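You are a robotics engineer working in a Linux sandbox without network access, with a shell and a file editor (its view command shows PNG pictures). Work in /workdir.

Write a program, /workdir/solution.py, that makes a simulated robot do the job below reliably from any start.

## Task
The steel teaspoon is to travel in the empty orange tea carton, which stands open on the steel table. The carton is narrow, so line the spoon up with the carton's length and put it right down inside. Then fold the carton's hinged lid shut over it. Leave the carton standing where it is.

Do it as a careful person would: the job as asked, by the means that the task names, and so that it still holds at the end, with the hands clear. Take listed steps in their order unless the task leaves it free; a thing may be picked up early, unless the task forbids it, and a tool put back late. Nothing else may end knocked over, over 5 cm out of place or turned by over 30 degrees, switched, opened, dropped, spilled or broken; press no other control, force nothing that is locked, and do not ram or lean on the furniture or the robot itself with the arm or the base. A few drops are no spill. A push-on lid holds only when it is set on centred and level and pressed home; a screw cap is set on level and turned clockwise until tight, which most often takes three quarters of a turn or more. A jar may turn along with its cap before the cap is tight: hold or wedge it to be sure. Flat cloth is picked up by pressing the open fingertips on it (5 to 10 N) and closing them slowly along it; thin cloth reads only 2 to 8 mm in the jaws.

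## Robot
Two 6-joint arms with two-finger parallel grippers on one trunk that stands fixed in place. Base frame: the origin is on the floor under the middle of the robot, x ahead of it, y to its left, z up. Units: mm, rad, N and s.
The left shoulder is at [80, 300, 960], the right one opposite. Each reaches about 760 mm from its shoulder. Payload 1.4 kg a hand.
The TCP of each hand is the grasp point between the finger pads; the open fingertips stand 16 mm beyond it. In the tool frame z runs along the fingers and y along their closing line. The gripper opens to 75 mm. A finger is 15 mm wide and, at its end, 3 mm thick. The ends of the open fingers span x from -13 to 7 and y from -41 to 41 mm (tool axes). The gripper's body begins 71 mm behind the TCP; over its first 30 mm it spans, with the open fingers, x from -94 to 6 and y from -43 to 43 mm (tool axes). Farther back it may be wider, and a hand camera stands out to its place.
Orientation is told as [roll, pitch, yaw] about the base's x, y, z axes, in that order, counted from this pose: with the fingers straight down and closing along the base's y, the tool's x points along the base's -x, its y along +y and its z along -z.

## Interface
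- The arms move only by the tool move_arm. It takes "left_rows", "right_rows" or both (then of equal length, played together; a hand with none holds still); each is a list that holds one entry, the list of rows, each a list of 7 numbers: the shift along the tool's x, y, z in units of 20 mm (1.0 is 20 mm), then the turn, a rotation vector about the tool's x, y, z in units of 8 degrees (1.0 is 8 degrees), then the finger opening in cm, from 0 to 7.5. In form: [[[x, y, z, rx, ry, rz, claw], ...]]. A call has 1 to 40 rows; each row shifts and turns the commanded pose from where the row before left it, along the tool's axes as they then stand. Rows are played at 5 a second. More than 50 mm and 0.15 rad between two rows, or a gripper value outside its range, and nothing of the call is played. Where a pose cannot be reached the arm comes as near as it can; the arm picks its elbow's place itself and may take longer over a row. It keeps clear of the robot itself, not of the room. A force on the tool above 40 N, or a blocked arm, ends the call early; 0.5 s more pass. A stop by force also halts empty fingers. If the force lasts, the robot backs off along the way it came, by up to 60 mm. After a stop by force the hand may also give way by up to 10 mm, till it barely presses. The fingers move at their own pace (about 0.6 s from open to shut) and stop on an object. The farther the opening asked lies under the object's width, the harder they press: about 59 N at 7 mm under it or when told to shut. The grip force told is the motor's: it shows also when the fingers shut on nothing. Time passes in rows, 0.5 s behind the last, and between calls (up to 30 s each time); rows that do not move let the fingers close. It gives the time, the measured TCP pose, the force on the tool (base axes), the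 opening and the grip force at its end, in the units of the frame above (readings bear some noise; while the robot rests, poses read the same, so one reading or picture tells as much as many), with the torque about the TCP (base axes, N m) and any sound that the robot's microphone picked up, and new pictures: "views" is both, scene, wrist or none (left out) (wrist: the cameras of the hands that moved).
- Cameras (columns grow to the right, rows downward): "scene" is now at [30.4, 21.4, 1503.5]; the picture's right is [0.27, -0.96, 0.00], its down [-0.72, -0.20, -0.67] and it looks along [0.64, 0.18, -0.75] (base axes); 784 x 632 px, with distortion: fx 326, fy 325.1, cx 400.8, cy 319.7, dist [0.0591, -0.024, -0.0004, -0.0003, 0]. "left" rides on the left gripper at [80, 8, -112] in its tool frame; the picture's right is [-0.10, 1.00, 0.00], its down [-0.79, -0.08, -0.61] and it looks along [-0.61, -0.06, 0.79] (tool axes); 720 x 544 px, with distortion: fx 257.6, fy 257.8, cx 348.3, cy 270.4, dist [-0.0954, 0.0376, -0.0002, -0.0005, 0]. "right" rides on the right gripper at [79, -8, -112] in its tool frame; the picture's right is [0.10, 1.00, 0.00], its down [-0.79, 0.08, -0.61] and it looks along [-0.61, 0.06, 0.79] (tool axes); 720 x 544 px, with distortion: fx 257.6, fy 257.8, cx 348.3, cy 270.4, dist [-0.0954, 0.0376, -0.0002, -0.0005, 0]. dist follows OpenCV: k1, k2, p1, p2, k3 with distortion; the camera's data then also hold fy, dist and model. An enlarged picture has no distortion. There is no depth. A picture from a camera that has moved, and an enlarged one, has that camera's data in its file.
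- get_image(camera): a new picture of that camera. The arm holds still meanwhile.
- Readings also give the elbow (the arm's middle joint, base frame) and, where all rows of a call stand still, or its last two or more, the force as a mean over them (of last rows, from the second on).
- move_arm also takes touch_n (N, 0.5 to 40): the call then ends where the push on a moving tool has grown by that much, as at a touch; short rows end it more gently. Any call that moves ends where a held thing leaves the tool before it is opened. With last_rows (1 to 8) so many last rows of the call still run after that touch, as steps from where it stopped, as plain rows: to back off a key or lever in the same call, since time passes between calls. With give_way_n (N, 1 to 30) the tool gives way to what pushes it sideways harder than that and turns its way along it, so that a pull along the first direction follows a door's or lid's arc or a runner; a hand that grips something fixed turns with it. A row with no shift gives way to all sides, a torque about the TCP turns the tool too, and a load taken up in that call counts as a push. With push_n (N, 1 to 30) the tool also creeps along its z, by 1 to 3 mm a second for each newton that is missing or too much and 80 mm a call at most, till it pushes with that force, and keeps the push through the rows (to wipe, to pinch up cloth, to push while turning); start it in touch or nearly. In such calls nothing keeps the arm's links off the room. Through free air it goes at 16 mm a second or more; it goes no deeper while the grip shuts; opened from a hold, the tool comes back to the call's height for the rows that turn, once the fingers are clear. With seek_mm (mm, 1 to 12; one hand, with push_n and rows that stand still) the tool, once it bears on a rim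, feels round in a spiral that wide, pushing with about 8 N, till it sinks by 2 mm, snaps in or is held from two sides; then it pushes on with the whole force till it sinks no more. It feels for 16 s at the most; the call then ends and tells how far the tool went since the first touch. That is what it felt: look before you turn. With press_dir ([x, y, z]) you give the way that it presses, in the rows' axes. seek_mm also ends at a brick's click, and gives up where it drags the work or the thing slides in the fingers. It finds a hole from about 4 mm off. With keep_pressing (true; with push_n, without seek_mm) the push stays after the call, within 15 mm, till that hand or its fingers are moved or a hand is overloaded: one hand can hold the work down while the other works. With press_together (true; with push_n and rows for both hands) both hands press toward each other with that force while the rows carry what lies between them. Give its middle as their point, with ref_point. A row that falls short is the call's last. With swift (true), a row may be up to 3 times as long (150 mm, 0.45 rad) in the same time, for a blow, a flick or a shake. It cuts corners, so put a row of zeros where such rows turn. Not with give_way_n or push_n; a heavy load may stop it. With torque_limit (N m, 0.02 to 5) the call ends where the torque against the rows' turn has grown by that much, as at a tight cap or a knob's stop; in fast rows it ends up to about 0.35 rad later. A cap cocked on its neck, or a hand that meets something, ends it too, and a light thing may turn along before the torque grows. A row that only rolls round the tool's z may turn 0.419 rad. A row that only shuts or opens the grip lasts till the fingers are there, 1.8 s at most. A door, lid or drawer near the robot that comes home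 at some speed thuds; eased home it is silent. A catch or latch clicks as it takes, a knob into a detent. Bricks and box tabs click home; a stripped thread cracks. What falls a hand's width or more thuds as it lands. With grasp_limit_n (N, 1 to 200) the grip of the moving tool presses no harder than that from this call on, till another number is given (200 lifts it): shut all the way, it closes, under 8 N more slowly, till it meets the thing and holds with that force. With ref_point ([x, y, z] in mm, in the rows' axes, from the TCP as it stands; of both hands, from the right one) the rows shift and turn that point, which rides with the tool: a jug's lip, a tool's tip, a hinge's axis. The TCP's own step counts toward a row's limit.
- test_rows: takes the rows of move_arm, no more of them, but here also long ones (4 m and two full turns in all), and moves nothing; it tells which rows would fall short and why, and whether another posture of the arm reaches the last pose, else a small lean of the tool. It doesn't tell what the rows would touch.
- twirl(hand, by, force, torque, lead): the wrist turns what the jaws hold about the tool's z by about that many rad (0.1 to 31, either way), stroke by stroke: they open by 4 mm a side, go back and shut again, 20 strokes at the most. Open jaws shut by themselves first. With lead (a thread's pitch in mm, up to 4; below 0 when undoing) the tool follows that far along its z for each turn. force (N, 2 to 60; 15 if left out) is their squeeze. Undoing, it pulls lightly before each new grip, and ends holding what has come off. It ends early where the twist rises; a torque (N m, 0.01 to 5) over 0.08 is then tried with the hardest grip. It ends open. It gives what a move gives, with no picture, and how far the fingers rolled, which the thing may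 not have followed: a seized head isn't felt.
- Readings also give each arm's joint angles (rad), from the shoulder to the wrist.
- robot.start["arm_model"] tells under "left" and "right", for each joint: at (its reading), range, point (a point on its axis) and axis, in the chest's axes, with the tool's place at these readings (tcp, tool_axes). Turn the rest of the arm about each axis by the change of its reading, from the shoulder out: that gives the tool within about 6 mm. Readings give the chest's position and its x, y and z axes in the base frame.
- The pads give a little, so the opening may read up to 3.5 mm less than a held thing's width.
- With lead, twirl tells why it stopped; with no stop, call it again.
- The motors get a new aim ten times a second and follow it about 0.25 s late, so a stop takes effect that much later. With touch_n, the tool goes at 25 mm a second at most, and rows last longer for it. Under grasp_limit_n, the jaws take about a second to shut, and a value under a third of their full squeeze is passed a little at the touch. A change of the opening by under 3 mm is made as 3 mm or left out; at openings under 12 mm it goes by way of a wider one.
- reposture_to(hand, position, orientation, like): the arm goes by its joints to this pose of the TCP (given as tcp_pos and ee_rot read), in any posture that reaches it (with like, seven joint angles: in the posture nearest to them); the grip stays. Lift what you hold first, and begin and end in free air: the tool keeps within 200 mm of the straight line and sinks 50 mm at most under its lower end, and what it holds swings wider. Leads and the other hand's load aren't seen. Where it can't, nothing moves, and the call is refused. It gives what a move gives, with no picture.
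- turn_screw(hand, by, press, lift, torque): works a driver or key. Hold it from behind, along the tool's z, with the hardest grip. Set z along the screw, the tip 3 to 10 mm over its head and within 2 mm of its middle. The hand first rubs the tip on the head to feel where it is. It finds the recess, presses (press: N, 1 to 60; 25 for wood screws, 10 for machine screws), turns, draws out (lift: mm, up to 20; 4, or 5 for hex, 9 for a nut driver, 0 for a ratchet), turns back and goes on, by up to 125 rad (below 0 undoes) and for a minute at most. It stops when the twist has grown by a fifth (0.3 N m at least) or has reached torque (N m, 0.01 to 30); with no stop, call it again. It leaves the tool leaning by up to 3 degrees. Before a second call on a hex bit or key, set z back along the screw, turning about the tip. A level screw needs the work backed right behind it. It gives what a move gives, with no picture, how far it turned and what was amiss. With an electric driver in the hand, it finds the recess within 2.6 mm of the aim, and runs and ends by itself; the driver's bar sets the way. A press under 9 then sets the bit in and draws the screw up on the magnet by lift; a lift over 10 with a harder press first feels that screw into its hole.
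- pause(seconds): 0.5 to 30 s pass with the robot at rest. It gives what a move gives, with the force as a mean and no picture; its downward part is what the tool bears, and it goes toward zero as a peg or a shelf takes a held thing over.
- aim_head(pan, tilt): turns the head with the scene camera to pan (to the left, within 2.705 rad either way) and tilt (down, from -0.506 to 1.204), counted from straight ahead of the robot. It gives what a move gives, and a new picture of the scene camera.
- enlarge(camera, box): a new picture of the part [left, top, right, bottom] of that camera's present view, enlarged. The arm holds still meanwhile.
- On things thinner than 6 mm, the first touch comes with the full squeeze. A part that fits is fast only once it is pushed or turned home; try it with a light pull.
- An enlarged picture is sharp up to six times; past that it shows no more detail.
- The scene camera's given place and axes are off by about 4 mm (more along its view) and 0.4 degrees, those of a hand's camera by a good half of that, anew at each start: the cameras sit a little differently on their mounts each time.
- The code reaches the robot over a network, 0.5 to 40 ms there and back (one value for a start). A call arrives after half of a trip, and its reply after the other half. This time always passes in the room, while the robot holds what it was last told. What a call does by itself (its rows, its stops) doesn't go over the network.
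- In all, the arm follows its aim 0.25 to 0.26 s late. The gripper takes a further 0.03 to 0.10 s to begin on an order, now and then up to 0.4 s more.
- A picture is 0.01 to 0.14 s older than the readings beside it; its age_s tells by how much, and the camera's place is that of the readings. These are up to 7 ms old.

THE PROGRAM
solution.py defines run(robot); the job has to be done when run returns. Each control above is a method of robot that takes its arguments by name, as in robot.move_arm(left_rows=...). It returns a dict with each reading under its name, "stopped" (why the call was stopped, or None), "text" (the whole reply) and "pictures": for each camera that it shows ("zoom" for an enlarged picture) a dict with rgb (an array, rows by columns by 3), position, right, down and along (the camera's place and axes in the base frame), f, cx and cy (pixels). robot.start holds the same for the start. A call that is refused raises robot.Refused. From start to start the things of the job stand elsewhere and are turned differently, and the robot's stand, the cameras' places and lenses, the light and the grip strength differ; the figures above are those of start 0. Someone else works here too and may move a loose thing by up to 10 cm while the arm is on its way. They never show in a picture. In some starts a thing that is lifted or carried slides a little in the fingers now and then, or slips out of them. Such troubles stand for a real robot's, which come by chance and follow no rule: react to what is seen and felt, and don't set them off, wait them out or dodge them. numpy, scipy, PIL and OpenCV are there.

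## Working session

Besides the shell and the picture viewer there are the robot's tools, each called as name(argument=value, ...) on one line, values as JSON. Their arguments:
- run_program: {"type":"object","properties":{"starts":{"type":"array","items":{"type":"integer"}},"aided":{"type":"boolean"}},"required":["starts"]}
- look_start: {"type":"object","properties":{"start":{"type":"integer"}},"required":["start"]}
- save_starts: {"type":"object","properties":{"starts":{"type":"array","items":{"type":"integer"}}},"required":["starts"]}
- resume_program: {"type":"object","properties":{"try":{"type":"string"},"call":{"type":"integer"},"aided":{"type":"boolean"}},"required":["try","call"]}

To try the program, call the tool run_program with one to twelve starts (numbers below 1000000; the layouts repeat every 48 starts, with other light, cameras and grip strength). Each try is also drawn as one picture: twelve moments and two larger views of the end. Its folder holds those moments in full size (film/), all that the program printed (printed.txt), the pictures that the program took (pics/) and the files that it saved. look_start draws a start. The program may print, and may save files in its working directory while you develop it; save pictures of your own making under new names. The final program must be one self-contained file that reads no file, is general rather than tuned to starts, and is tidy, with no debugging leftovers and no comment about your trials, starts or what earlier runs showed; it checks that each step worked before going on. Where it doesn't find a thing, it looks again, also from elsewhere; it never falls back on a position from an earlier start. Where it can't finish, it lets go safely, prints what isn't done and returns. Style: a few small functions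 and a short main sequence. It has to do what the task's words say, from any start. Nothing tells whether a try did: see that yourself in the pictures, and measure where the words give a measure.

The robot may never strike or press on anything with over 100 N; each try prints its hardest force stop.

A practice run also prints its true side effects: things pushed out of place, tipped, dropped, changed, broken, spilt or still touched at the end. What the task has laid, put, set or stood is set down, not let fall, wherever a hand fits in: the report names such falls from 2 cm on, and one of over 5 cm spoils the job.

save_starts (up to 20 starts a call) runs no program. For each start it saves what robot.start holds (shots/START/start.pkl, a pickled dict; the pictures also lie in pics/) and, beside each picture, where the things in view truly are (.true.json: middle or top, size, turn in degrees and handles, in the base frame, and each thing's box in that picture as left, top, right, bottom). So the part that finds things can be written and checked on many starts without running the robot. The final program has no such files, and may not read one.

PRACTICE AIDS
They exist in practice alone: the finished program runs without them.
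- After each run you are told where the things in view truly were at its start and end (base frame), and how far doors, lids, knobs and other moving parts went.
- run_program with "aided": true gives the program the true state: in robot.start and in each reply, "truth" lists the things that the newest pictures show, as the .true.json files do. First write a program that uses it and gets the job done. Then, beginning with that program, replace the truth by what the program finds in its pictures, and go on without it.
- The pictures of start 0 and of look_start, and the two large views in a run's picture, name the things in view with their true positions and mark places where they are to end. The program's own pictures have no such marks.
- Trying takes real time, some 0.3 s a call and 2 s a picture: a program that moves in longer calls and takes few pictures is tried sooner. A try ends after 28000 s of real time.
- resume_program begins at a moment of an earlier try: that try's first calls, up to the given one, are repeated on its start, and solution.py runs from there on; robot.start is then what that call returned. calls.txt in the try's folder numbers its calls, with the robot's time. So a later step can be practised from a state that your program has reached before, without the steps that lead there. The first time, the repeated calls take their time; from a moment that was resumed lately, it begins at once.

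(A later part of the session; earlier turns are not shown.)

```bash
cd /workdir && cat src/c_arm.py src/d_plan.py
```

```text
# ---------------------------------------------------------------- the robot

class Head:
    """The scene camera."""

    def __init__(self, robot):
        self.robot = robot

    def look(self, pan=None):
        if pan is not None:
            self.robot.aim_head(pan=pan, tilt=0.85)
        return self.robot.get_image(camera='scene')['pictures']['scene']

    def enlarge(self, box):
        return self.robot.enlarge(camera='scene', box=box)['pictures']['zoom']


class Arm:
    """One arm with its camera. It learns from sights of the carton where its hand truly is."""

    def __init__(self, robot, side):
        self.robot, self.side, self.sign = robot, side, 1 if side == 'left' else -1
        self.shoulder = np.array([60, 300 * self.sign, 960.0])
        self.low = np.array([-22.5 * self.sign - 38, -25, 27, -83, -68, -112])
        self.high = np.array([-22.5 * self.sign + 38, 85, 160, 83, 68, 112])
        self.error, self.sights = np.zeros(9), []       # offsets of the six joints and of the shoulder
        self.lag, self.held = np.zeros(6), None         # what the soft joints trail by; the spoon in the tool's frame
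        self.read(robot.start)
        self.aim, self.opening = self.reading, self.width
        pic = robot.start['pictures'][side]
        self.unskew = inv(fit_fingers(pic, self.reading, self.width))
        self.mount = self.unskew @ inv(self.reading) @ camera(pic)

    def read(self, reply):
        axes = Rotation.from_euler('xyz', reply[self.side + '_ee_rot']).as_matrix() @ np.diag([-1, 1, -1])
        self.reading = pose(axes, reply[self.side + '_tcp_pos'])
        self.q, self.width = joint_angles(self.shoulder, self.reading), reply[self.side + '_grip_width']

    def links(self, q, error=None):
        error = self.error if error is None else error
        return links(self.shoulder + error[6:], q + error[:6])

    def tool(self, q=None):
        return self.links(self.q if q is None else q)[2]

    def joints(self, T):
        return joint_angles(self.shoulder + self.error[6:], T, self.low[2] + self.error[2]) - self.error[:6]

    def raised(self, q, height):
        """The joint angles with the hand this much higher, lifted from the shoulder."""
        reach = norm(self.tool(q)[..., :2, 3] - self.shoulder[:2], axis=-1) - 20
        return q - np.degrees(height / reach)[..., None] * np.eye(6)[1]

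    def within(self, q):
        return np.clip(q, self.low - [2, 2, 0, 2, 2, 2], self.high + 2)

    def strain(self, q):
        """By how many degrees these joint angles pass the limits."""
        return (over(self.low - q) + over(q - self.high)).sum(-1)

    def learn(self, true_tool):
        """Take in one more sight of the tool's true pose; sights from postures like this one count more."""
        self.sights.append((self.q, true_tool))
        angles, tools = map(np.array, zip(*self.sights))
        doubt = np.outer(1 + 1.5 * np.tanh(norm(angles - self.q, axis=1) / 30), [0.8, 0.8, 0.8, 0.2, 0.2, 0.2])
        self.error = least_squares(lambda e: np.r_[(step(self.links(angles, e)[2], tools) / doubt).ravel(),
                                                   e[:6] / 2.5, e[6:] / 10], self.error, loss='soft_l1', f_scale=2).x

    def corrected(self, pic):
        eye = self.tool() @ self.unskew @ inv(self.reading) @ camera(pic)
        return dict(pic, right=eye[:3, 0], down=eye[:3, 1], along=eye[:3, 2], position=eye[:3, 3],
                    tool=self.tool(), opening=self.width)

    def look(self):
        self.read(self.robot.pause(seconds=0.5))
        return self.corrected(self.robot.get_image(camera=self.side)['pictures'][self.side])

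    def enlarge(self, box):
        return self.corrected(self.robot.enlarge(camera=self.side, box=box)['pictures']['zoom'])

    def send(self, rows):
        rows = [[*map(float, row), self.opening / 10] for row in rows]
        reply = self.robot.move_arm(**{self.side + '_rows': [rows]}, grasp_limit_n=25)
        self.read(reply)
        note_move(self, rows, reply)  # dev
        if reply['stopped']:
            self.aim, self.lag = self.reading, np.zeros(6)
            if 'left the tool' in reply['stopped']:
                raise Slip('the spoon slipped')
            raise Setback(f"the {self.side} arm was {reply['stopped']}")

    def move(self, path, pace=30.0):
        """Go through these joint angles, by up to pace millimetres a row."""
        corners = [joint_angles(self.shoulder, self.aim)] + [self.within(q) + self.lag for q in path]
        poses = [self.aim]
        for a, b in zip(corners, corners[1:]):
            fine = links(self.shoulder, np.linspace(a, b, 21))[2]
            rows = step(fine[:-1], fine[1:])
            size = max(norm(rows[:, :3], axis=1).max(), 4.5 * norm(rows[:, 3:], axis=1).max()) * 20
            poses += list(links(self.shoulder, np.linspace(a, b, int(size / pace) + 2)[1:])[2])
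        for k in range(0, len(poses) - 1, 39):
            part = np.array(poses[k:k + 40])
            self.aim = part[-1]
            self.send([*step(part[:-1], part[1:]) / [20, 20, 20, 8, 8, 8], np.zeros(6)])

    def settle(self, q, pace=8.0, tries=4):
        """Go to these joint angles and make up for what the soft joints fall short."""
        for _ in range(tries):
            self.move([q], pace)
            if apart(self.tool(q), self.tool()) < 1.5:
                return
            self.lag = np.clip(self.lag + 0.7 * (self.within(q) - self.q), -2.5, 2.5)

    def grip(self, opening):
        self.opening = opening
        self.send(np.zeros((7 if opening == SHUT else 3, 6)))


# ---------------------------------------------------------------- planning

def off_line(points, a, b):
    """Level distance of points from the stretch between a and b."""
    way, d = (b - a)[:2], (points - a)[..., :2]
    return norm(d - np.clip(d @ way / (way @ way + 1), 0, 1)[..., None] * way, axis=-1)


def clearance(arm, q, room, opening, held=None, lid=None, touching=None):
    """How far the arm, and the spoon if held, keep from everything but the 'table' or 'lid' that the fingers touch."""
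    elbow, wrist, tool = arm.links(q)
    lid, balls = room.lid if lid is None else lid, hand_balls(opening)
    x, y, z = np.moveaxis(apply(tool, balls[:, :3]), -1, 0)
    home = room.carton[:3, 3]
    work = off_line(np.stack([x, y, z], -1), home, home if room.spoon is None else room.spoon[:3, 3])
    other_arm = np.maximum(np.maximum(arm.sign * y + 240, 1150 - z), x - 430)
    unknown_things = np.maximum(z - TABLE - 160, 300 - work)
    zone = np.minimum(np.minimum(other_arm, unknown_things), x - 110) - balls[:, 3]

    forearm = elbow[..., None, :3, 3] + np.linspace(0, 1, 6)[:, None] * (wrist - elbow)[..., None, :3, 3]
    spoon = np.zeros((0, 3)) if held is None else apply(held, SPOON_POINTS)
    points = np.concatenate([np.stack([x, y, z], -1), forearm, apply(tool, spoon)], -2)
    radii = np.r_[balls[:, 3], np.full(6, 45), np.zeros(spoon.shape[-2])]
    local = apply(inv(room.carton), points).astype(np.float32)
    table = (local[..., 2] - radii)[..., 12 * (touching == 'table'):]
    carton = (carton_distance(local, lid) - radii)[..., 12 * (touching == 'lid'):]
    edges = apply(inv(tool) @ room.carton, carton_points(lid)).astype(np.float32)
    hand = hand_distance(edges, opening) + (touching == 'lid') * 2 * over(edges[..., 2] + 40)
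    return np.concatenate([zone, table, carton, hand], -1).min(-1)


def plan_route(arm, room, goal, margin=30):
    """Joint angles from here to the goal, wide of everything; a held spoon stays above the table."""
    start, along = arm.q, np.linspace(0, 3, 37)
    blend = over(1 - abs(along[:, None] - np.arange(4)))
    straight = np.linspace(start, goal, 4)
    least = min(8, *clearance(arm, straight[[0, 3]], room, arm.opening, arm.held) - 2)

    def corners(X):
        return straight + np.pad(X.reshape(-1, 2, 6), ((0, 0), (1, 1), (0, 0)))

    def cost(X):
        Q = blend @ corners(X)
        free = clearance(arm, Q, room, arm.opening, arm.held)
        steps = norm(np.diff(Q, axis=1) * [8, 8, 6, 4, 3, 2], axis=-1)
        risk = over(margin - free)**2 / 60
        if arm.held is not None:
            centres = (arm.tool(Q) @ arm.held)[..., :3, 3]
            risk += over(off_line(centres, centres[0, 0], centres[0, -1]) - 50) / 5
        strain = arm.strain(Q[:, [12, 24]]).sum(-1)
        return (steps * (1 + risk[:, 1:] + risk[:, :-1])).sum(-1) + 300 * strain + 1e5 * over(least - free).sum(-1)

    best, reach = np.zeros(12), np.tile([20, 35, 35, 45, 45, 60], 2)
    if cost(best[None])[0] > 1.3 * norm((goal - start) * [8, 8, 6, 4, 3, 2]) + 300:
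        found, found_cost = evolve(cost, -reach, reach, 300, 25, 60)
        best = found if found_cost < cost(best[None])[0] else best
    if cost(best[None])[0] > 1e5:
        raise Setback(f'the {arm.side} arm has no clear way')
    return corners(best)[0, 1:]


def plan_view(arm, room, targets, wrist=None, distance=240):
    """The cost and the joint angles of the best view on the targets, with the last two joints about as asked."""
    inside = apply(inv(room.carton), targets)

    def cost(Q):
        eye = arm.tool(Q) @ arm.mount
        x, y, z = np.moveaxis(apply(inv(eye), targets), -1, 0)
        way, local = eye[:, :3, 3] - targets.mean(0), apply(inv(room.carton), eye[:, :3, 3])
        total = ((over(abs(atan(x, z)) - 35) + over(abs(atan(y, z) + 22) - 15)).mean(1)
                 + abs(norm(way, axis=1) - distance) / 10 + over(50 - atan(way[:, 2], norm(way[:, :2], axis=1))) / 3
                 + over(40 - clearance(arm, Q, room, WIDE)))
        if wrist is None:
            return total + 60 * np.mean([behind_carton(point, local, room.lid) for point in inside], 0)
        off_lid = abs((local[:, 1] - 29) * sin(room.lid) + (local[:, 2] - RIM) * cos(room.lid))
        return total + over(55 - off_lid) + abs(Q[:, 4:] - wrist) @ [0.12, 0.1]

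    q, least = evolve(cost, arm.low, arm.high, 2500, 35)
    return least, arm, q


def plan_hover(arm, room, q):
    """Joint angles near these from which the hand's camera has the whole spoon in view."""
    targets = apply(room.spoon, SPOON_SIDE[[0, 6, -1]])

    def cost(X):
        eye = arm.tool(q + X) @ arm.mount
        x, y, z = np.moveaxis(apply(inv(eye), targets), -1, 0)
        way, local = eye[:, :3, 3] - targets[1], apply(inv(room.carton), eye[:, :3, 3])
        hidden = np.mean([behind_carton(point, local, room.lid) for point in apply(inv(room.carton), targets)], 0)
        return ((over(abs(atan(x, z)) - 42) + over(abs(atan(y, z)) - 36)).max(1) + 40 * hidden + norm(X, axis=1) / 4
                + over(45 - atan(way[:, 2], norm(way[:, :2], axis=1))) / 2 + over(norm(way, axis=1) - 240) / 5
                + 20 * arm.strain(q + X) + over(25 - clearance(arm, q + X, room, arm.opening)))

    found, least = evolve(cost, np.full(6, -25), np.full(6, 25), 600, 25, 80)
    return q + found * (least + 2 < cost(np.zeros((1, 6)))[0])


def seat(grip):
    """The tool's pose in the spoon's frame, the fingertips shut on the handle and down on the table."""
    axes = turn('x', grip.lean) @ turn('y', grip.pitch) @ turn('z', grip.facing) @ turn('x', 180)
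    rise, height = axes[..., 2, :3], spoon_height(grip.along)
    corner = np.clip(-8 * rise[..., 0], -1, 1)
    depth = (height - (5 - 3 * abs(corner)) * abs(rise[..., 0]) - 5 * abs(rise[..., 1])) / -rise[..., 2]
    return shift(grip.along, 0, height) @ axes @ shift(-1 - 3 * corner, 0, depth - 16)


def pinch(grip):
    """The tool's pose in the spoon's frame before it shuts; a skew or leaning pinch draws the spoon into its seat."""
    aside = 0.6 * spoon_height(grip.along) * sin(grip.lean) / cos(grip.lean)
    return shift(grip.along) @ turn('z', grip.skew) @ shift(-grip.along, -aside) @ seat(grip)


def straddle(grip):
    """The opening that the fingers come down with."""
    return NARROW + 0.6 * abs(grip.skew) + 0.4 * over(abs(grip.lean) - 10)


def pinch_cost(arm, room, T, opening):
    """A price for each of these tool poses on the table: 0 if it is easy, infinite if it is out of reach."""
    q = arm.joints(T)
    cost, within = np.full(len(T), np.inf), arm.strain(q) == 0
    low, middle, high = (clearance(arm, arm.raised(q[within], height), room, width, touching='table')
                         for height, width in ((0, NARROW), (HOVER / 3, opening), (HOVER, max(opening, WIDE))))
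    cost[within] = 6 * over(8 - np.minimum(low, middle)) + over(20 - high) + over(40 - q[within, 2])
    return cost + sum(20 * (apart(T, tried) < 20) for tried in room.tried)


def easiest(arm, room, spoons, grip):
    """For each of these spoon poses, the price of this grip with the slight lean that suits best, and that lean."""
    cost, leans = np.full(len(spoons), np.inf), np.zeros(len(spoons))
    for lean in grip.lean + np.array([0, -7, 7, -14, 14]):
        price, leaning = (lean - grip.lean)**2 / 10, grip._replace(lean=lean)
        open_to = np.flatnonzero(cost > price)
        new = price + pinch_cost(arm, room, spoons[open_to] @ pinch(leaning), straddle(leaning))
        better = new < cost[open_to]
        cost[open_to[better]], leans[open_to[better]] = new[better], lean
    return cost, leans


def upturned(held):
    return held[..., 2, 2] > 0


def dipped(end, incline, yaw, roll, x, y, gap, upturned):
    """The spoon's pose in the carton's frame, its bowl down near one end and the gap over the floor."""
    T = (turn('z', end) @ shift(x, y) @ turn('z', yaw) @ turn('y', incline) @ turn('x', roll + 180 * upturned)
         @ shift(-70, 0, -9.5))
    return shift(z=FLOOR + 2 + gap - apply(T, SPOON_POINTS)[..., 2].min(-1)) @ T


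DIP_LOW, DIP_HIGH = [10, -12, -60, 60, -8, 0], [70, 12, 60, 67, 8, 80]


def dip_cost(arm, room, held, end, X):
    """How far the spoon has yet to sink from this dip, with a price on tight spots and on a sideways hand."""
    spoon = dipped(end, *X.T, upturned(held))
    fingers = np.linspace([0, 0, 16], [0, 0, -120], 18)
    points = np.concatenate([apply(spoon, SPOON_POINTS), apply(spoon @ inv(held), fingers)], -2)
    outside = np.minimum((abs(points[..., :2]) - [68, 21]).max(-1), RIM + 5 - points[..., 2])
    tool = room.carton @ spoon @ inv(held)
    q, sink = arm.joints(tool), (spoon @ [0, 0, 7, 1])[:, 2] - FLOOR - 7
    return (sink + 0.5 * X[:, 5] + 6 * over(outside.max(-1)) + 20 * arm.strain(q)
            + 6 * over(7 - clearance(arm, q, room, LOOSE)) + 60 * over(abs(tool[:, 2, 1]) - 0.4))


def final_grips(arms, room):
    """Grips near the handle's end, each with its arm and the cost of the best dip into the carton."""
    grips = []
    for arm, facing, pitch in product(arms, (0, 180), range(-40, 41, 8)):
        plans = [evolve(lambda X: dip_cost(arm, room, inv(seat(Grip(X[:, 0], pitch, facing))), end, X[:, 1:]),
                        [-58] + DIP_LOW, [-35] + DIP_HIGH, 500, 30, 60) for end in (0, 180)]
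        x, least = min(plans, key=lambda plan: plan[1])
        if least < 115:
            grips.append((arm, Grip(x[0], pitch, facing), least + facing / 30))
    if not grips:
        raise Setback('no hand has a way into the carton')
    return grips


def plan_dip(arm, room):
    """Joint angles with the held spoon just over the carton's mouth, and with its bowl down on the floor."""
    plans = [(*evolve(lambda X: dip_cost(arm, room, arm.held, end, X), DIP_LOW, DIP_HIGH, 1500, 80), end)
             for end in (0, 180)]
    x, least, end = min(plans, key=lambda plan: plan[1])
    bottom = arm.joints(room.carton @ dipped(end, *x, upturned(arm.held)) @ inv(arm.held))

    def cost(X):
        free = clearance(arm, bottom + X[:, None] * np.linspace(0, 1, 16)[1:, None], room, LOOSE, arm.held)
        height = apply(arm.tool(bottom + X) @ arm.held, SPOON_POINTS)[..., 2].min(-1) - TABLE - RIM
        return (norm(X, axis=1) / 3 + 5 * over(18 - height) + 2 * over(height - 22) + 20 * arm.strain(bottom + X)
                + 0.7 * over(np.linspace(6, 18, 15) - free).sum(-1) + 30 * over(3 - free).sum(-1))

    way, way_cost = evolve(cost, [-15, -35, -40, -45, -35, -45], [15, 25, 40, 45, 35, 45], 600, 30, 80)
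    note_dip(arm, room, x, least, end, way, way_cost, bottom)  # dev
    if least > 130 or way_cost > 250:
        raise Setback(f'the {arm.side} hand has no way into the carton')
    return bottom + way, bottom


def bare_spots(room, count=1500):
    """The spoon's own place, and random ones on bare table."""
    spots = on_table(*RANDOM.uniform([300, -380, -180], [690, 380, 180], (20 * count, 3)).T)
    cells = (apply(spots, SPOON_POINTS[::2])[..., 1::-1] - GRID[0, 0, 1::-1]) / 2
    return np.concatenate([room.spoon[None], spots[sample(room.bare, cells).min(-1) > 20][:count]])


def best_lift(arm, room, pitch, facing):
    """The cost and the grip of the easiest pinch with this pitch, to carry the spoon elsewhere."""
    along, least, best = np.array([-56, -42, -26, -10, 1, 12]), np.inf, Grip(0, pitch, facing)
    ways = [(lean**2 / 25 + skew**2 / 40, lean, skew) for lean in range(-56, 57, 7) for skew in range(-45, 46, 15)]
    for price, lean, skew in sorted(ways):
        grips = Grip(along, pitch, facing, lean, skew)
        T = room.spoon @ pinch(grips)
        if price < least and arm.strain(arm.joints(T)).min() == 0:
            swung = apply(inv(room.carton) @ T @ inv(seat(grips)), SPOON_POINTS)
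            cost = (price + abs(along) / 10 + over(price - 8) * over(-10 - along) / 4 + abs(pitch) / 16
                    + pinch_cost(arm, room, T, straddle(grips))
                    + 5 * over(3 - hand_distance(apply(inv(pinch(grips)), SPOON_OUTLINE[0]), straddle(grips)).min(-1))
                    + 5 * over(abs(skew) / 4 - carton_distance(swung, room.lid).min(-1)))
            if cost.min() < least:
                least, best = cost.min(), grips._replace(along=along[cost.argmin()])
    return least, best


def plan_pick(arms, room):
    """The arm and the grip to take the spoon with, and where to lay it for a better grip, if that is needed."""
    spots, options, takes, lifts = bare_spots(room), [], [], []
    for arm, grip, dip in room.grips:
        cost, leans = easiest(arm, room, spots, grip)
        takes.append(cost + dip)
        options.append((cost[0] + dip, arm, grip._replace(lean=leans[0]), None))
    for arm, facing, pitch in product(arms, (0, 180), range(-48, 49, 8)):
        cost, grip = best_lift(arm, room, pitch, facing)
        lifts.append((cost, arm, grip, easiest(arm, room, spots, Grip(grip.along, pitch, facing))[0]))

    rest, lays = np.min(takes, 0), np.array([lift[-1] for lift in lifts])
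    rest = np.minimum(rest, (lays + (lays + rest).min(1, keepdims=True) + 35).min(0))
    rest += norm(spots[:, :3, 3] - room.spoon[:3, 3], axis=1) / 40 + 20
    for cost, arm, grip, lay in lifts:
        best = 1 + (lay + rest)[1:].argmin()
        options.append((cost + lay[best] + rest[best], arm, grip, spots[best]))
    least, *plan = min(options, key=lambda option: option[0])
    note_pick(room, least, *plan, np.array(takes), len(spots))  # dev
    if least > 400:
        raise Setback('the spoon is out of reach')
    return plan


def lid_push(arm, room, X, share, gap=0):
    """Joint angles with the shut fingers the gap off the lid when this share of its swing is done,
    and how far the fingertips then reach past the lid's face."""
    down, side, roll = (X[..., 2:5] + share * X[..., 5:8]).T
    way = room.carton[:3, 3] - arm.shoulder
    axes = turn('z', atan(way[1], way[0])) @ turn('y', down) @ turn('x', side) @ turn('z', roll)
    face = room.carton @ shift(0, 29, RIM + 1) @ turn('x', -room.lid * (1 - share))
    spot = shift(X[..., 0], -X[..., 1] - share * (44 - X[..., 1]))
    hand = spot @ pose((inv(face) @ axes)[..., :3, :3]) @ shift(-1, 0, -16)
    x, y, z = np.moveaxis(apply(hand, SHUT_FINGERS), -1, 0)
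    past = (-z * (abs(x) < 77) * (-y < 59 + 11 * (abs(x - 6) < 38))).max(-1)
    return arm.joints(face @ shift(z=past + gap) @ hand), past


def plan_fold(arm, room):
    """The cost and the parameters of the best way for this arm to push the lid round."""
    def cost(X):
        start = arm.raised(lid_push(arm, room, X, 0, 15)[0], 40)
        total = (abs(X[:, 0]) / 10 + abs(X[:, 1] - 43) + norm(X[:, 5:], axis=1) / 10 + 20 * arm.strain(start)
                 + over(15 - clearance(arm, start, room, SHUT)))
        for share in np.linspace(0, 1, 6):
            q, past = lid_push(arm, room, X, share)
            free = clearance(arm, q, room, SHUT, lid=room.lid * (1 - share), touching='lid')
            flank = abs(arm.tool(q)[:, :3, 2] @ (room.carton @ turn('x', -room.lid * (1 - share)))[:3, 2] + 1)
            total += 20 * arm.strain(q) + 2 * over(15 - free) + over(past - 5) / 2 + 100 * over(flank - 1.85)
        return total

    x, least = evolve(cost, [-58, 38, 90, -70, -112, -45, -60, -60], [58, 50, 185, 70, 112, 45, 60, 60], 2500, 35)
    note_fold(arm, x, least)  # dev
    return least, arm, x
```

```bash
cd /workdir && cat src/e_task.py src/z_dev.py
```

```text
# ---------------------------------------------------------------- finding things

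class Room:
    """What is known of the things and of the job's progress."""

    def __init__(self):
        self.carton, self.lid, self.picture = None, LID_OPEN, None      # with the picture that it was measured in
        self.spoon, self.posture = None, UPRIGHT                        # the spoon's level frame, and its pose in that
        self.bare = None                                                # top view of the free table
        self.grips, self.grip, self.tried = None, None, []              # grips for the carton; the last one; pinches
        self.measured = self.released = self.stowed = False


def travel(arm, room, goal):
    arm.lag = np.zeros(6)
    if abs(goal - arm.q).max() > 3:
        arm.move(plan_route(arm, room, goal))


def refit_carton(head, pic, room, rough):
    """Measure the carton and its lid in an enlarged picture, from a rough pose; tells whether it was there."""
    def place(x):
        return rough @ shift(*x.T[:3]) @ turn('z', x.T[3])

    close = head.enlarge(box_round(pic, apply(rough, carton_points(LID_OPEN)), 35))
    fits = [fit_carton(close, place, np.array([16, 16, 8, 8.0]), lid) for lid in {room.lid, lid_angle(close, rough)}]
    T, quality = max(fits, key=lambda fit: fit[1])
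    if quality > 0.7:
        ray = T[:3, 3] - close['position']
        room.carton, room.lid = levelled(shift(*ray * (TABLE - T[2, 3]) / ray[2]) @ T), lid_angle(close, T)
        room.picture = pic
    note_carton(close, T, quality, room.lid)  # dev
    return quality > 0.7


def find_carton(head, room):
    """Find the carton where it last was, or else anywhere; tells whether it has moved."""
    before = room.carton
    for pan in (None, 0.2, -0.2, 0.6):
        pic = head.look(pan)
        if (before is not None and refit_carton(head, pic, room, before)
                or refit_carton(head, pic, room, guess_carton(pic, room.lid))):
            moved = before is None or apart(before, room.carton) > 3
            room.grips = None if moved else room.grips
            return moved
    raise Setback('the carton was not found')


def check_carton(head, room):
    """Make sure that the carton has not been moved since it was last found."""
    count = new_orange(room.picture, head.look(), room.carton)
    log('new orange', count)  # dev
    if count > 25:
        raise Setback('the carton has been moved')


def sight_hand(arm, room, span):
    """Learn where the hand truly is from how its camera sees the carton; tells whether it saw it."""
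    pic, tool, seen = arm.look(), arm.tool(), room.carton
    if in_sight(pic, apply(seen, carton_points(room.lid))).mean() < 0.6:
        return False

    def place(x):
        return tool @ twist(x) @ inv(tool) @ seen

    seen, quality = fit_carton(pic, place, np.repeat(span, 3), room.lid)
    first = quality  # dev
    close = arm.enlarge(box_round(pic, apply(seen, carton_points(room.lid)), 20))
    seen, quality = fit_carton(close, place, np.repeat([3, 1.5], 3), room.lid)
    note_sight(arm, room, close, seen, quality, first)  # dev
    if quality > 0.73:
        arm.learn(room.carton @ inv(seen) @ tool)
    return quality > 0.73


def measure_arms(head, arms, room):
    """Learn each arm's errors from three sights of the carton."""
    for arm in arms:
        arm.sights, arm.error = [], np.zeros(9)
        for wrist in ((20, -60), (-20, 60), (0, 0), (-20, -80), (20, 80), (0, 30), (0, -30)):
            if len(arm.sights) < 3:
                travel(arm, room, plan_view(arm, room, apply(room.carton, carton_points(room.lid)[::8]), wrist)[2])
                if not sight_hand(arm, room, (10.0, 4.0) if arm.sights else (18.0, 8.0)):
                    check_carton(head, room)
        travel(arm, room, PARKED)
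    if find_carton(head, room) or min(len(arm.sights) for arm in arms) < 2:
        raise Setback('the arms could not be measured against the carton')
    room.measured = True


def best_spoon(pic, room, frames, postures, span):
    """The pose of the spoon that fits best near these level frames, resting about so; None if none fits well."""
    fits = []
    for frame, posture in product(frames, postures):
        def place(x):
            return frame @ shift(*x.T[:3]) @ turn('z', x.T[3]) @ posture @ shift(z=7) @ turn('x', x.T[4]) @ shift(z=-7)

        T, quality = fit_spoon(pic, place, np.array(span, float), room.carton)
        fits.append((quality - 0.03 * (posture[2, 2] < 0), T))
    quality, T = max(fits, key=lambda fit: fit[0])
    note_spoon(pic, room, T, quality, [f[0] for f in fits])  # dev
    return T if quality > 0.6 else None


def refit_spoon(eye, pic, room, rough, postures, roll):
    """Measure the spoon on the table in an enlarged picture, from a rough pose; tells whether it was there."""
    close = eye.enlarge(box_round(pic, apply(rough, SPOON_POINTS), 40))
    T = best_spoon(close, room, [rough], postures, [25, 18, 5 if 'tool' in pic else 0.1, 14, roll])
    if T is not None:
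        room.spoon = levelled(T @ shift(z=7))
        room.posture = shift(z=7) @ pose((inv(room.spoon) @ T)[:3, :3]) @ shift(z=-7)
    return T is not None


def sight_spoon(eye, room):
    """Look for the spoon anywhere on the table; tells whether it was found."""
    pic = eye.look()
    guesses = guess_spoons(roughness(pic, room.carton), 3)
    return any(refit_spoon(eye, pic, room, guess, [UPRIGHT, UPTURNED], 18) for guess in guesses)


def sight_inside(arms, room):
    """Look into the carton; tells whether the spoon lies on its floor."""
    floor = apply(room.carton, np.array(list(product((-55, 0, 55), (-14, 14), [FLOOR + 5]))))
    _, arm, q = min((plan_view(arm, room, floor, distance=230) for arm in arms), key=lambda plan: plan[0])
    log('inside view', f'{_:.0f}')  # dev
    travel(arm, room, q)
    close = arm.enlarge(box_round(arm.look(), floor, 30))
    travel(arm, room, PARKED)
    frames = room.carton @ shift(z=FLOOR) @ turn('z', np.array([0, 180]))
    return best_spoon(close, room, frames, [UPRIGHT, UPTURNED], [8, 20, 5, 14, 25]) is not None


def search_table(arms, room):
    """Look for the spoon with the hands' cameras, behind the carton first; tells whether it was found."""
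    home = room.carton[:3, 3]
    away = on_table(*home[:2], atan(home[1], home[0]))
    for (x, y), arm in product(((110, 0), (0, -190), (0, 190)), arms[::-1]):
        cost, _, q = plan_view(arm, room, apply(away, np.array([[x, y - 50, 5], [x, y + 50, 5.0]])), distance=280)
        log('search view', x, y, arm.side, f'{cost:.0f}')  # dev
        if cost < 60:
            travel(arm, room, q)
            found = sight_spoon(arm, room)
            travel(arm, room, PARKED)
            if found:
                return True
    return False


def find_spoon(head, arms, room):
    """Tells whether the spoon is in the carton; if it is not, it has been found on the table."""
    if room.released and sight_inside(arms, room):
        return True
    if sight_spoon(head, room) or search_table(arms, room):
        return False
    if room.released or sight_inside(arms, room):
        return True
    raise Setback('the spoon was not found')


# ---------------------------------------------------------------- handling

def bear_down(arm, q):
    """Go down to these joint angles and on, till something bears the hand."""
    heights = []
    while len(heights) < 3 or heights[-3] - heights[-1] > 2:
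        if len(heights) == 8:
            raise Setback(f'the {arm.side} hand met nothing where it should have')
        arm.move([arm.raised(q, -3 * len(heights))], 4)
        heights.append(arm.tool()[2, 3])
    log('touch', r1(np.array(heights) - arm.tool(q)[2, 3]), 'tool axes', r1(step(arm.tool(q), arm.tool())))  # dev


def touch_table(arm, q):
    for height in (25, 16, 8):
        arm.settle(arm.raised(q, height), tries=1)
    bear_down(arm, q)


def check_grip(arm):
    if not 3 < arm.width < 12:
        raise Slip('the spoon is not held by its edges')


def check_hold(arm):
    """Measure how the spoon now sits in the fingers; tells how far its ends have moved."""
    before, pic, spoon = arm.held, arm.look(), arm.tool() @ arm.held
    check_grip(arm)
    pivot = shift(*apply(inv(arm.held), np.array([[1, 0, 14.0]]))[0])
    close = arm.enlarge(box_round(pic, apply(spoon, SPOON_POINTS), 25))
    T, quality = fit_spoon(close, lambda x: spoon @ pivot @ twist(x) @ inv(pivot), np.array([8, 1, 1.5, 15, 12, 8.0]))
    note_hold(arm, close, T, quality, pivot)  # dev
    if quality > 0.7:
        arm.held = inv(arm.tool()) @ T
    return apart(before, arm.held)


def pick(arm, room, grip):
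    """Look at the spoon from close by, pinch it and lift it."""
    arm.grip(max(WIDE, straddle(grip)))
    room.tried.append(room.spoon @ pinch(grip))
    travel(arm, room, plan_hover(arm, room, arm.raised(arm.within(arm.joints(room.tried[-1])), HOVER)))
    if not refit_spoon(arm, arm.look(), room, room.spoon, [room.posture], 5):
        raise Setback('the spoon is not where it was')
    (cost,), (lean,) = easiest(arm, room, room.spoon[None], grip)
    log(f'ease {cost:.0f} lean {lean:.0f}')  # dev
    if cost > 200:
        raise Setback('the spoon lies beyond this grip')
    grip = grip._replace(lean=lean)
    q = arm.joints(room.spoon @ pinch(grip))
    travel(arm, room, arm.raised(q, HOVER))
    for k, opening in enumerate(np.arange(straddle(grip), 11, -10 if abs(lean) > 10 else -75)):
        arm.grip(opening)
        (bear_down if k else touch_table)(arm, arm.raised(q, opening / 2 * abs(sin(lean))))
    arm.held, room.grip = inv(seat(grip)) @ room.posture, grip
    arm.grip(SHUT)
    arm.move([arm.raised(q, HOVER)], 10)
    log('width', arm.width)  # dev
    if not 0.4 < arm.width < 12:
        raise Slip('the spoon was not caught')


def lay(arm, room, spots, prices=0):
    """Lay the held spoon down on the best of these spots."""
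    grip = room.grip._replace(lean=0, skew=0)
    cost, leans = easiest(arm, room, spots, grip)
    best = (cost + prices).argmin()
    if cost[best] > 400:
        raise Setback('there is no place to lay the spoon')
    q = arm.joints(spots[best] @ seat(grip._replace(lean=leans[best])))
    travel(arm, room, arm.raised(q, HOVER))
    touch_table(arm, q)
    arm.grip(NARROW)
    arm.held = None
    arm.move([arm.raised(q, HOVER)], 10)


def lower_into_carton(head, arm, room):
    """Line the spoon up over the carton, lower its bowl to the floor, let go and come out the same way."""
    check_hold(arm)
    for _ in range(3):
        mouth, bottom = (arm.tool(q) for q in plan_dip(arm, room))
        travel(arm, room, arm.joints(mouth))
        if check_hold(arm) < 10:
            break
    sight_hand(arm, room, (7.0, 2.5))
    way, depth = np.linspace(arm.joints(mouth), arm.joints(bottom), 7), 0
    try:
        for depth, q in enumerate(way):
            arm.settle(q, tries=2 if depth < 6 else 3)
            if depth % 2 == 0:
                check_carton(head, room)
        check_grip(arm)
        note_in(arm, room)  # dev
        arm.grip(LOOSE)
        arm.held, room.released = None, True
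        note_in(arm, room)  # dev
    finally:
        for q in way[:depth][::-1]:
            arm.settle(q, tries=1)


def move_spoon(head, arms, room):
    """Take the spoon into the carton, or to a place where it can be gripped for that."""
    room.released = False
    room.bare = bare_table(roughness(room.picture, room.carton), room)
    room.grips = room.grips or final_grips(arms, room)
    arm, grip, spot = plan_pick(arms, room)
    pick(arm, room, grip)
    if spot is None:
        lower_into_carton(head, arm, room)
    else:
        lay(arm, room, spot[None])


def fold_lid(head, arms, room):
    cost, arm, x = min((plan_fold(arm, room) for arm in arms), key=lambda plan: plan[0])
    log(f'FOLD {arm.side[0]} {cost:.0f}', brief=True)  # dev
    if cost > 200:
        raise Setback('the lid is out of reach')

    def push(share, gap):
        return lid_push(arm, room, x, share, gap)[0]

    arm.grip(SHUT)
    travel(arm, room, arm.raised(push(0, 15), 40))
    sight_hand(arm, room, (7.0, 2.5))
    arm.settle(push(0, 15), tries=2)
    check_carton(head, room)
    for share in np.linspace(0, 0.9, 8):
        arm.settle(push(share, 1), 5, tries=1)
    room.lid = 0
    arm.move([push(1, 2)], 2)
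    bear_down(arm, push(1, 0))
    arm.move([arm.raised(push(1, 0), 40)], 8)


def put_back(head, arm, room):
    """Lay the held spoon down on the nearest free piece of table."""
    if arm.tool()[2, 3] > TABLE + 100:
        arm.move([arm.raised(arm.q, 60)], 10)
        travel(arm, room, arm.raised(arm.joints(room.spoon @ pinch(room.grip)), 220))
        find_carton(head, room)
    spots = bare_spots(room)
    free = carton_distance(apply(inv(room.carton) @ spots, SPOON_POINTS), room.lid).min(-1)
    lay(arm, room, spots, apart(spots, room.spoon) / 40 + 10 * over(20 - free))


def clear_hands(head, arms, room):
    """Empty the hands and park them."""
    for arm in arms:
        if arm.width <= 0.4:
            arm.held = None
        if arm.held is not None:
            put_back(head, arm, room)
        if room.carton is None:
            arm.opening = WIDE
            arm.move([PARKED])
        else:
            if clearance(arm, arm.q, room, arm.opening) < 10:
                arm.move([arm.raised(arm.q, 50)], 10)
            travel(arm, room, PARKED)


def next_step(head, arms, room):
    """See how things stand and do what comes next; tells whether the job is done."""
    find_carton(head, room)
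    if not room.measured:
        measure_arms(head, arms, room)
    room.stowed = room.stowed or find_spoon(head, arms, room)
    done = room.stowed and room.lid < 4
    if not room.stowed:
        move_spoon(head, arms, room)
    elif not done:
        fold_lid(head, arms, room)
    return done


def give_up(head, arms, room, troubles):
    """Put down what is held, park the hands and say what is left undone."""
    for _ in range(3):
        with suppress(*troubles):
            clear_hands(head, arms, room)
            break
    print('Not done:', 'the lid is not shut.' if room.stowed else 'the spoon is not in the carton, nor the lid shut.')


def run(robot):
    head, arms, room = Head(robot), [Arm(robot, 'left'), Arm(robot, 'right')], Room()
    DEV.room = room  # dev
    troubles, patience = (Setback, robot.Refused), 36
    while patience > 0:
        patience -= 1
        try:
            clear_hands(head, arms, room)
            if next_step(head, arms, room):
                log('DONE lid', room.lid, brief=True)  # dev
                return
        except troubles as trouble:
            log('!', str(trouble)[:45], brief=True)  # dev
            patience -= 0 if isinstance(trouble, Slip) else 2
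    give_up(head, arms, room, troubles)


import json,pickle,time,traceback
from types import SimpleNamespace
DEV=SimpleNamespace(truth={},n=0,calls=0,t0=time.process_time(),f=None,robot=None,brief=[])
def log(*a,brief=False):
    t=' '.join(str(v) for v in a)
    DEV.f.write(f'[{DEV.calls}] {t}\n');DEV.f.flush()
    if brief: DEV.brief.append(t)
def r1(v,n=1): return np.round(np.asarray(v,float),n).tolist()
def true_pose(name):
    t=DEV.truth.get(name)
    if t is None: return None
    return on_table(*t['centre'][:2],t['yaw'])
def rel(room_carton,T):
    S,C=true_pose('teaspoon'),true_pose('tea box')
    if S is None or C is None: return ''
    t=DEV.truth['teaspoon']
    est=C@inv(room_carton)@T
    c=(est@[0,0,7,1])[:3]
    return f"err {r1(c-t['centre'])} yaw {(atan(est[1,0],est[0,0])-t['yaw']+180)%360-180:.1f} tilt est {np.degrees(np.arccos(est[2,2])):.0f} true {t.get('tilt')}"
def overlay(pic,P,name,extra=None):
    DEV.n+=1;im=np.ascontiguousarray(pic['rgb'][...,::-1])
    pickle.dump(({k:v for k,v in pic.items() if k!='rgb'},cv2.imencode('.png',im)[1],extra,dict(DEV.truth)),open(f'd{DEV.n:02d}_{name}.pkl','wb'))
    for u,v in project(pic,P):
        if abs(u)<3000 and abs(v)<3000: cv2.circle(im,(int(u*8),int(v*8)),8,(0,255,0),-1,cv2.LINE_AA,3)
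    cv2.imwrite(f'o{DEV.n:02d}_{name}.jpg',im);return f'o{DEV.n:02d}'
def note_move(arm,rows,r):
    d=step(arm.aim,arm.reading);want=links(arm.shoulder,joint_angles(arm.shoulder,arm.aim)-arm.lag)[2]
    odd=[l for l in r['text'].split('\n') if not l.startswith(('left_','right_','time_s','chest','head pan','truth')) and l.strip() and 'played' not in l][:3]
    log('   mv',arm.side[0],len(rows),r1(arm.tool()[:3,3],0),'miss',r1(arm.reading[:3,3]-want[:3,3]),f'{norm(step(want,arm.reading)[3:]):.1f}','F',r1(r[arm.side+'_contact_force'],0),'w',arm.width,r['stopped'] or '',[o[:150] for o in odd if 'heard' in o or 'reach' in o or 'short' in o] or '')
    if r['stopped']: log('STOP',r['stopped'],brief='left the tool' not in r['stopped'])
def note_carton(pic,T,q,lid):
    C=true_pose('tea box');log('carton',overlay(pic,apply(T,carton_look(pic,T,lid)[0]),'carton',dict(T=T,lid=lid)),f'q{q:.2f}','lid',lid,r1(T[:3,3]),'' if C is None else r1(step(C,T)))
def note_lid(pic,room): log('LID',room.lid,overlay(pic,apply(room.carton,carton_look(pic,room.carton,room.lid)[0]),'lid',dict(T=room.carton,lid=room.lid)),brief=True)
def note_sight(arm,room,pic,seen,q,q0):
    log('sight',arm.side,overlay(pic,apply(seen,carton_look(pic,seen,room.lid)[0]),'sight',dict(T=seen,lid=room.lid,prior=room.carton)),f'q{q0:.2f} {q:.2f}','tool off',r1(step(arm.tool(),room.carton@inv(seen)@arm.tool())),'carton',r1(step(room.carton,seen)))
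def note_spoon(pic,room,T,q,qs):
    log('spoon','wrist' if 'tool' in pic else 'head',overlay(pic,apply(T,SPOON_OUTLINE[0]),'spoon',dict(T=T,carton=room.carton)),f'q{q:.2f}',r1(qs,2),r1(T[:2,3]),rel(room.carton,T))
def note_hold(arm,pic,T,q,pivot):
    log('hold',overlay(pic,apply(T,SPOON_OUTLINE[0]),'hold',dict(T=T,held=arm.held,carton=DEV.room.carton)),f'q{q:.2f}','w',arm.width,r1(step(arm.tool()@arm.held@pivot,T@pivot)),'nominal',rel(DEV.room.carton,arm.tool()@arm.held),'| fit',rel(DEV.room.carton,T))
def gdesc(g): return f"f{g.facing} s{g.along:.0f} p{g.pitch} l{g.lean:.0f} k{g.skew}"
def note_pick(room,least,arm,grip,put,takes,n):
    DEV.n+=1;im=room.picture['rgb'][...,::-1].copy()
    for u,v in project(room.picture,GRID[::5,::5][room.bare[::5,::5]>25]): cv2.circle(im,(int(u),int(v)),0,(255,0,0),-1)
    if put is not None: cv2.circle(im,tuple(int(v) for v in project(room.picture,put[None,:3,3])[0]),4,(0,255,0),-1)
    cv2.imwrite(f'o{DEV.n:02d}_bare.jpg',im)
    log(f"(dir {takes[:,0].min():.0f} best {min(g[2] for g in room.grips):.0f} n{n})",'' if put is None else r1(put[:2,3],0))
    log(f"{'PICK' if put is None else 'STAGE'} {least:.0f} {arm.side[0]} {gdesc(grip)}",brief=True)
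def note_dip(arm,room,x,c,end,way,wc,bottom): log(f'DIP {c:.0f}/{wc:.0f}',brief=True);log(end,r1(x,0),'clear',r1(clearance(arm,bottom+way*np.linspace(0,1,7)[:,None],room,LOOSE,arm.held),0))
def note_fold(arm,x,c): log(f'fold {arm.side[0]} {c:.0f}',r1(x,0))
def note_in(arm,room):
    if not DEV.aided: return
    pic=arm.look();Head(arm.robot).look();S,C=true_pose('teaspoon'),true_pose('tea box');t=DEV.truth.get('teaspoon')
    if arm.held is not None: log('in',overlay(pic,apply(arm.tool()@arm.held,SPOON_OUTLINE[0]),'in'),rel(room.carton,arm.tool()@arm.held))
    log('in',r1(apply(inv(C),np.array([t['centre']]))[0],0),t.get('tilt'),brief=arm.held is None)
class Spy:
    def __init__(s,robot): s.robot=robot;s.start=robot.start;s.take(robot.start)
    def take(s,r):
        for t in r.get('truth') or []: DEV.truth[t['name']]=t
    def __getattr__(s,k):
        f=getattr(s.robot,k)
        if k=='Refused': return f
        def g(**kw):
            DEV.calls+=1;r=f(**kw);s.take(r);return r
        return g
real_run=run
def run(robot):
    DEV.f=open('log.txt','w');DEV.aided='truth' in robot.start
    try: real_run(Spy(robot))
    except Exception as e:
        log(traceback.format_exc());log('CRASH',repr(e),brief=True)
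    log(f'cpu {time.process_time()-DEV.t0:.0f} calls {DEV.calls}',brief=True)
    print(' | '.join(DEV.brief)[-600:])
```

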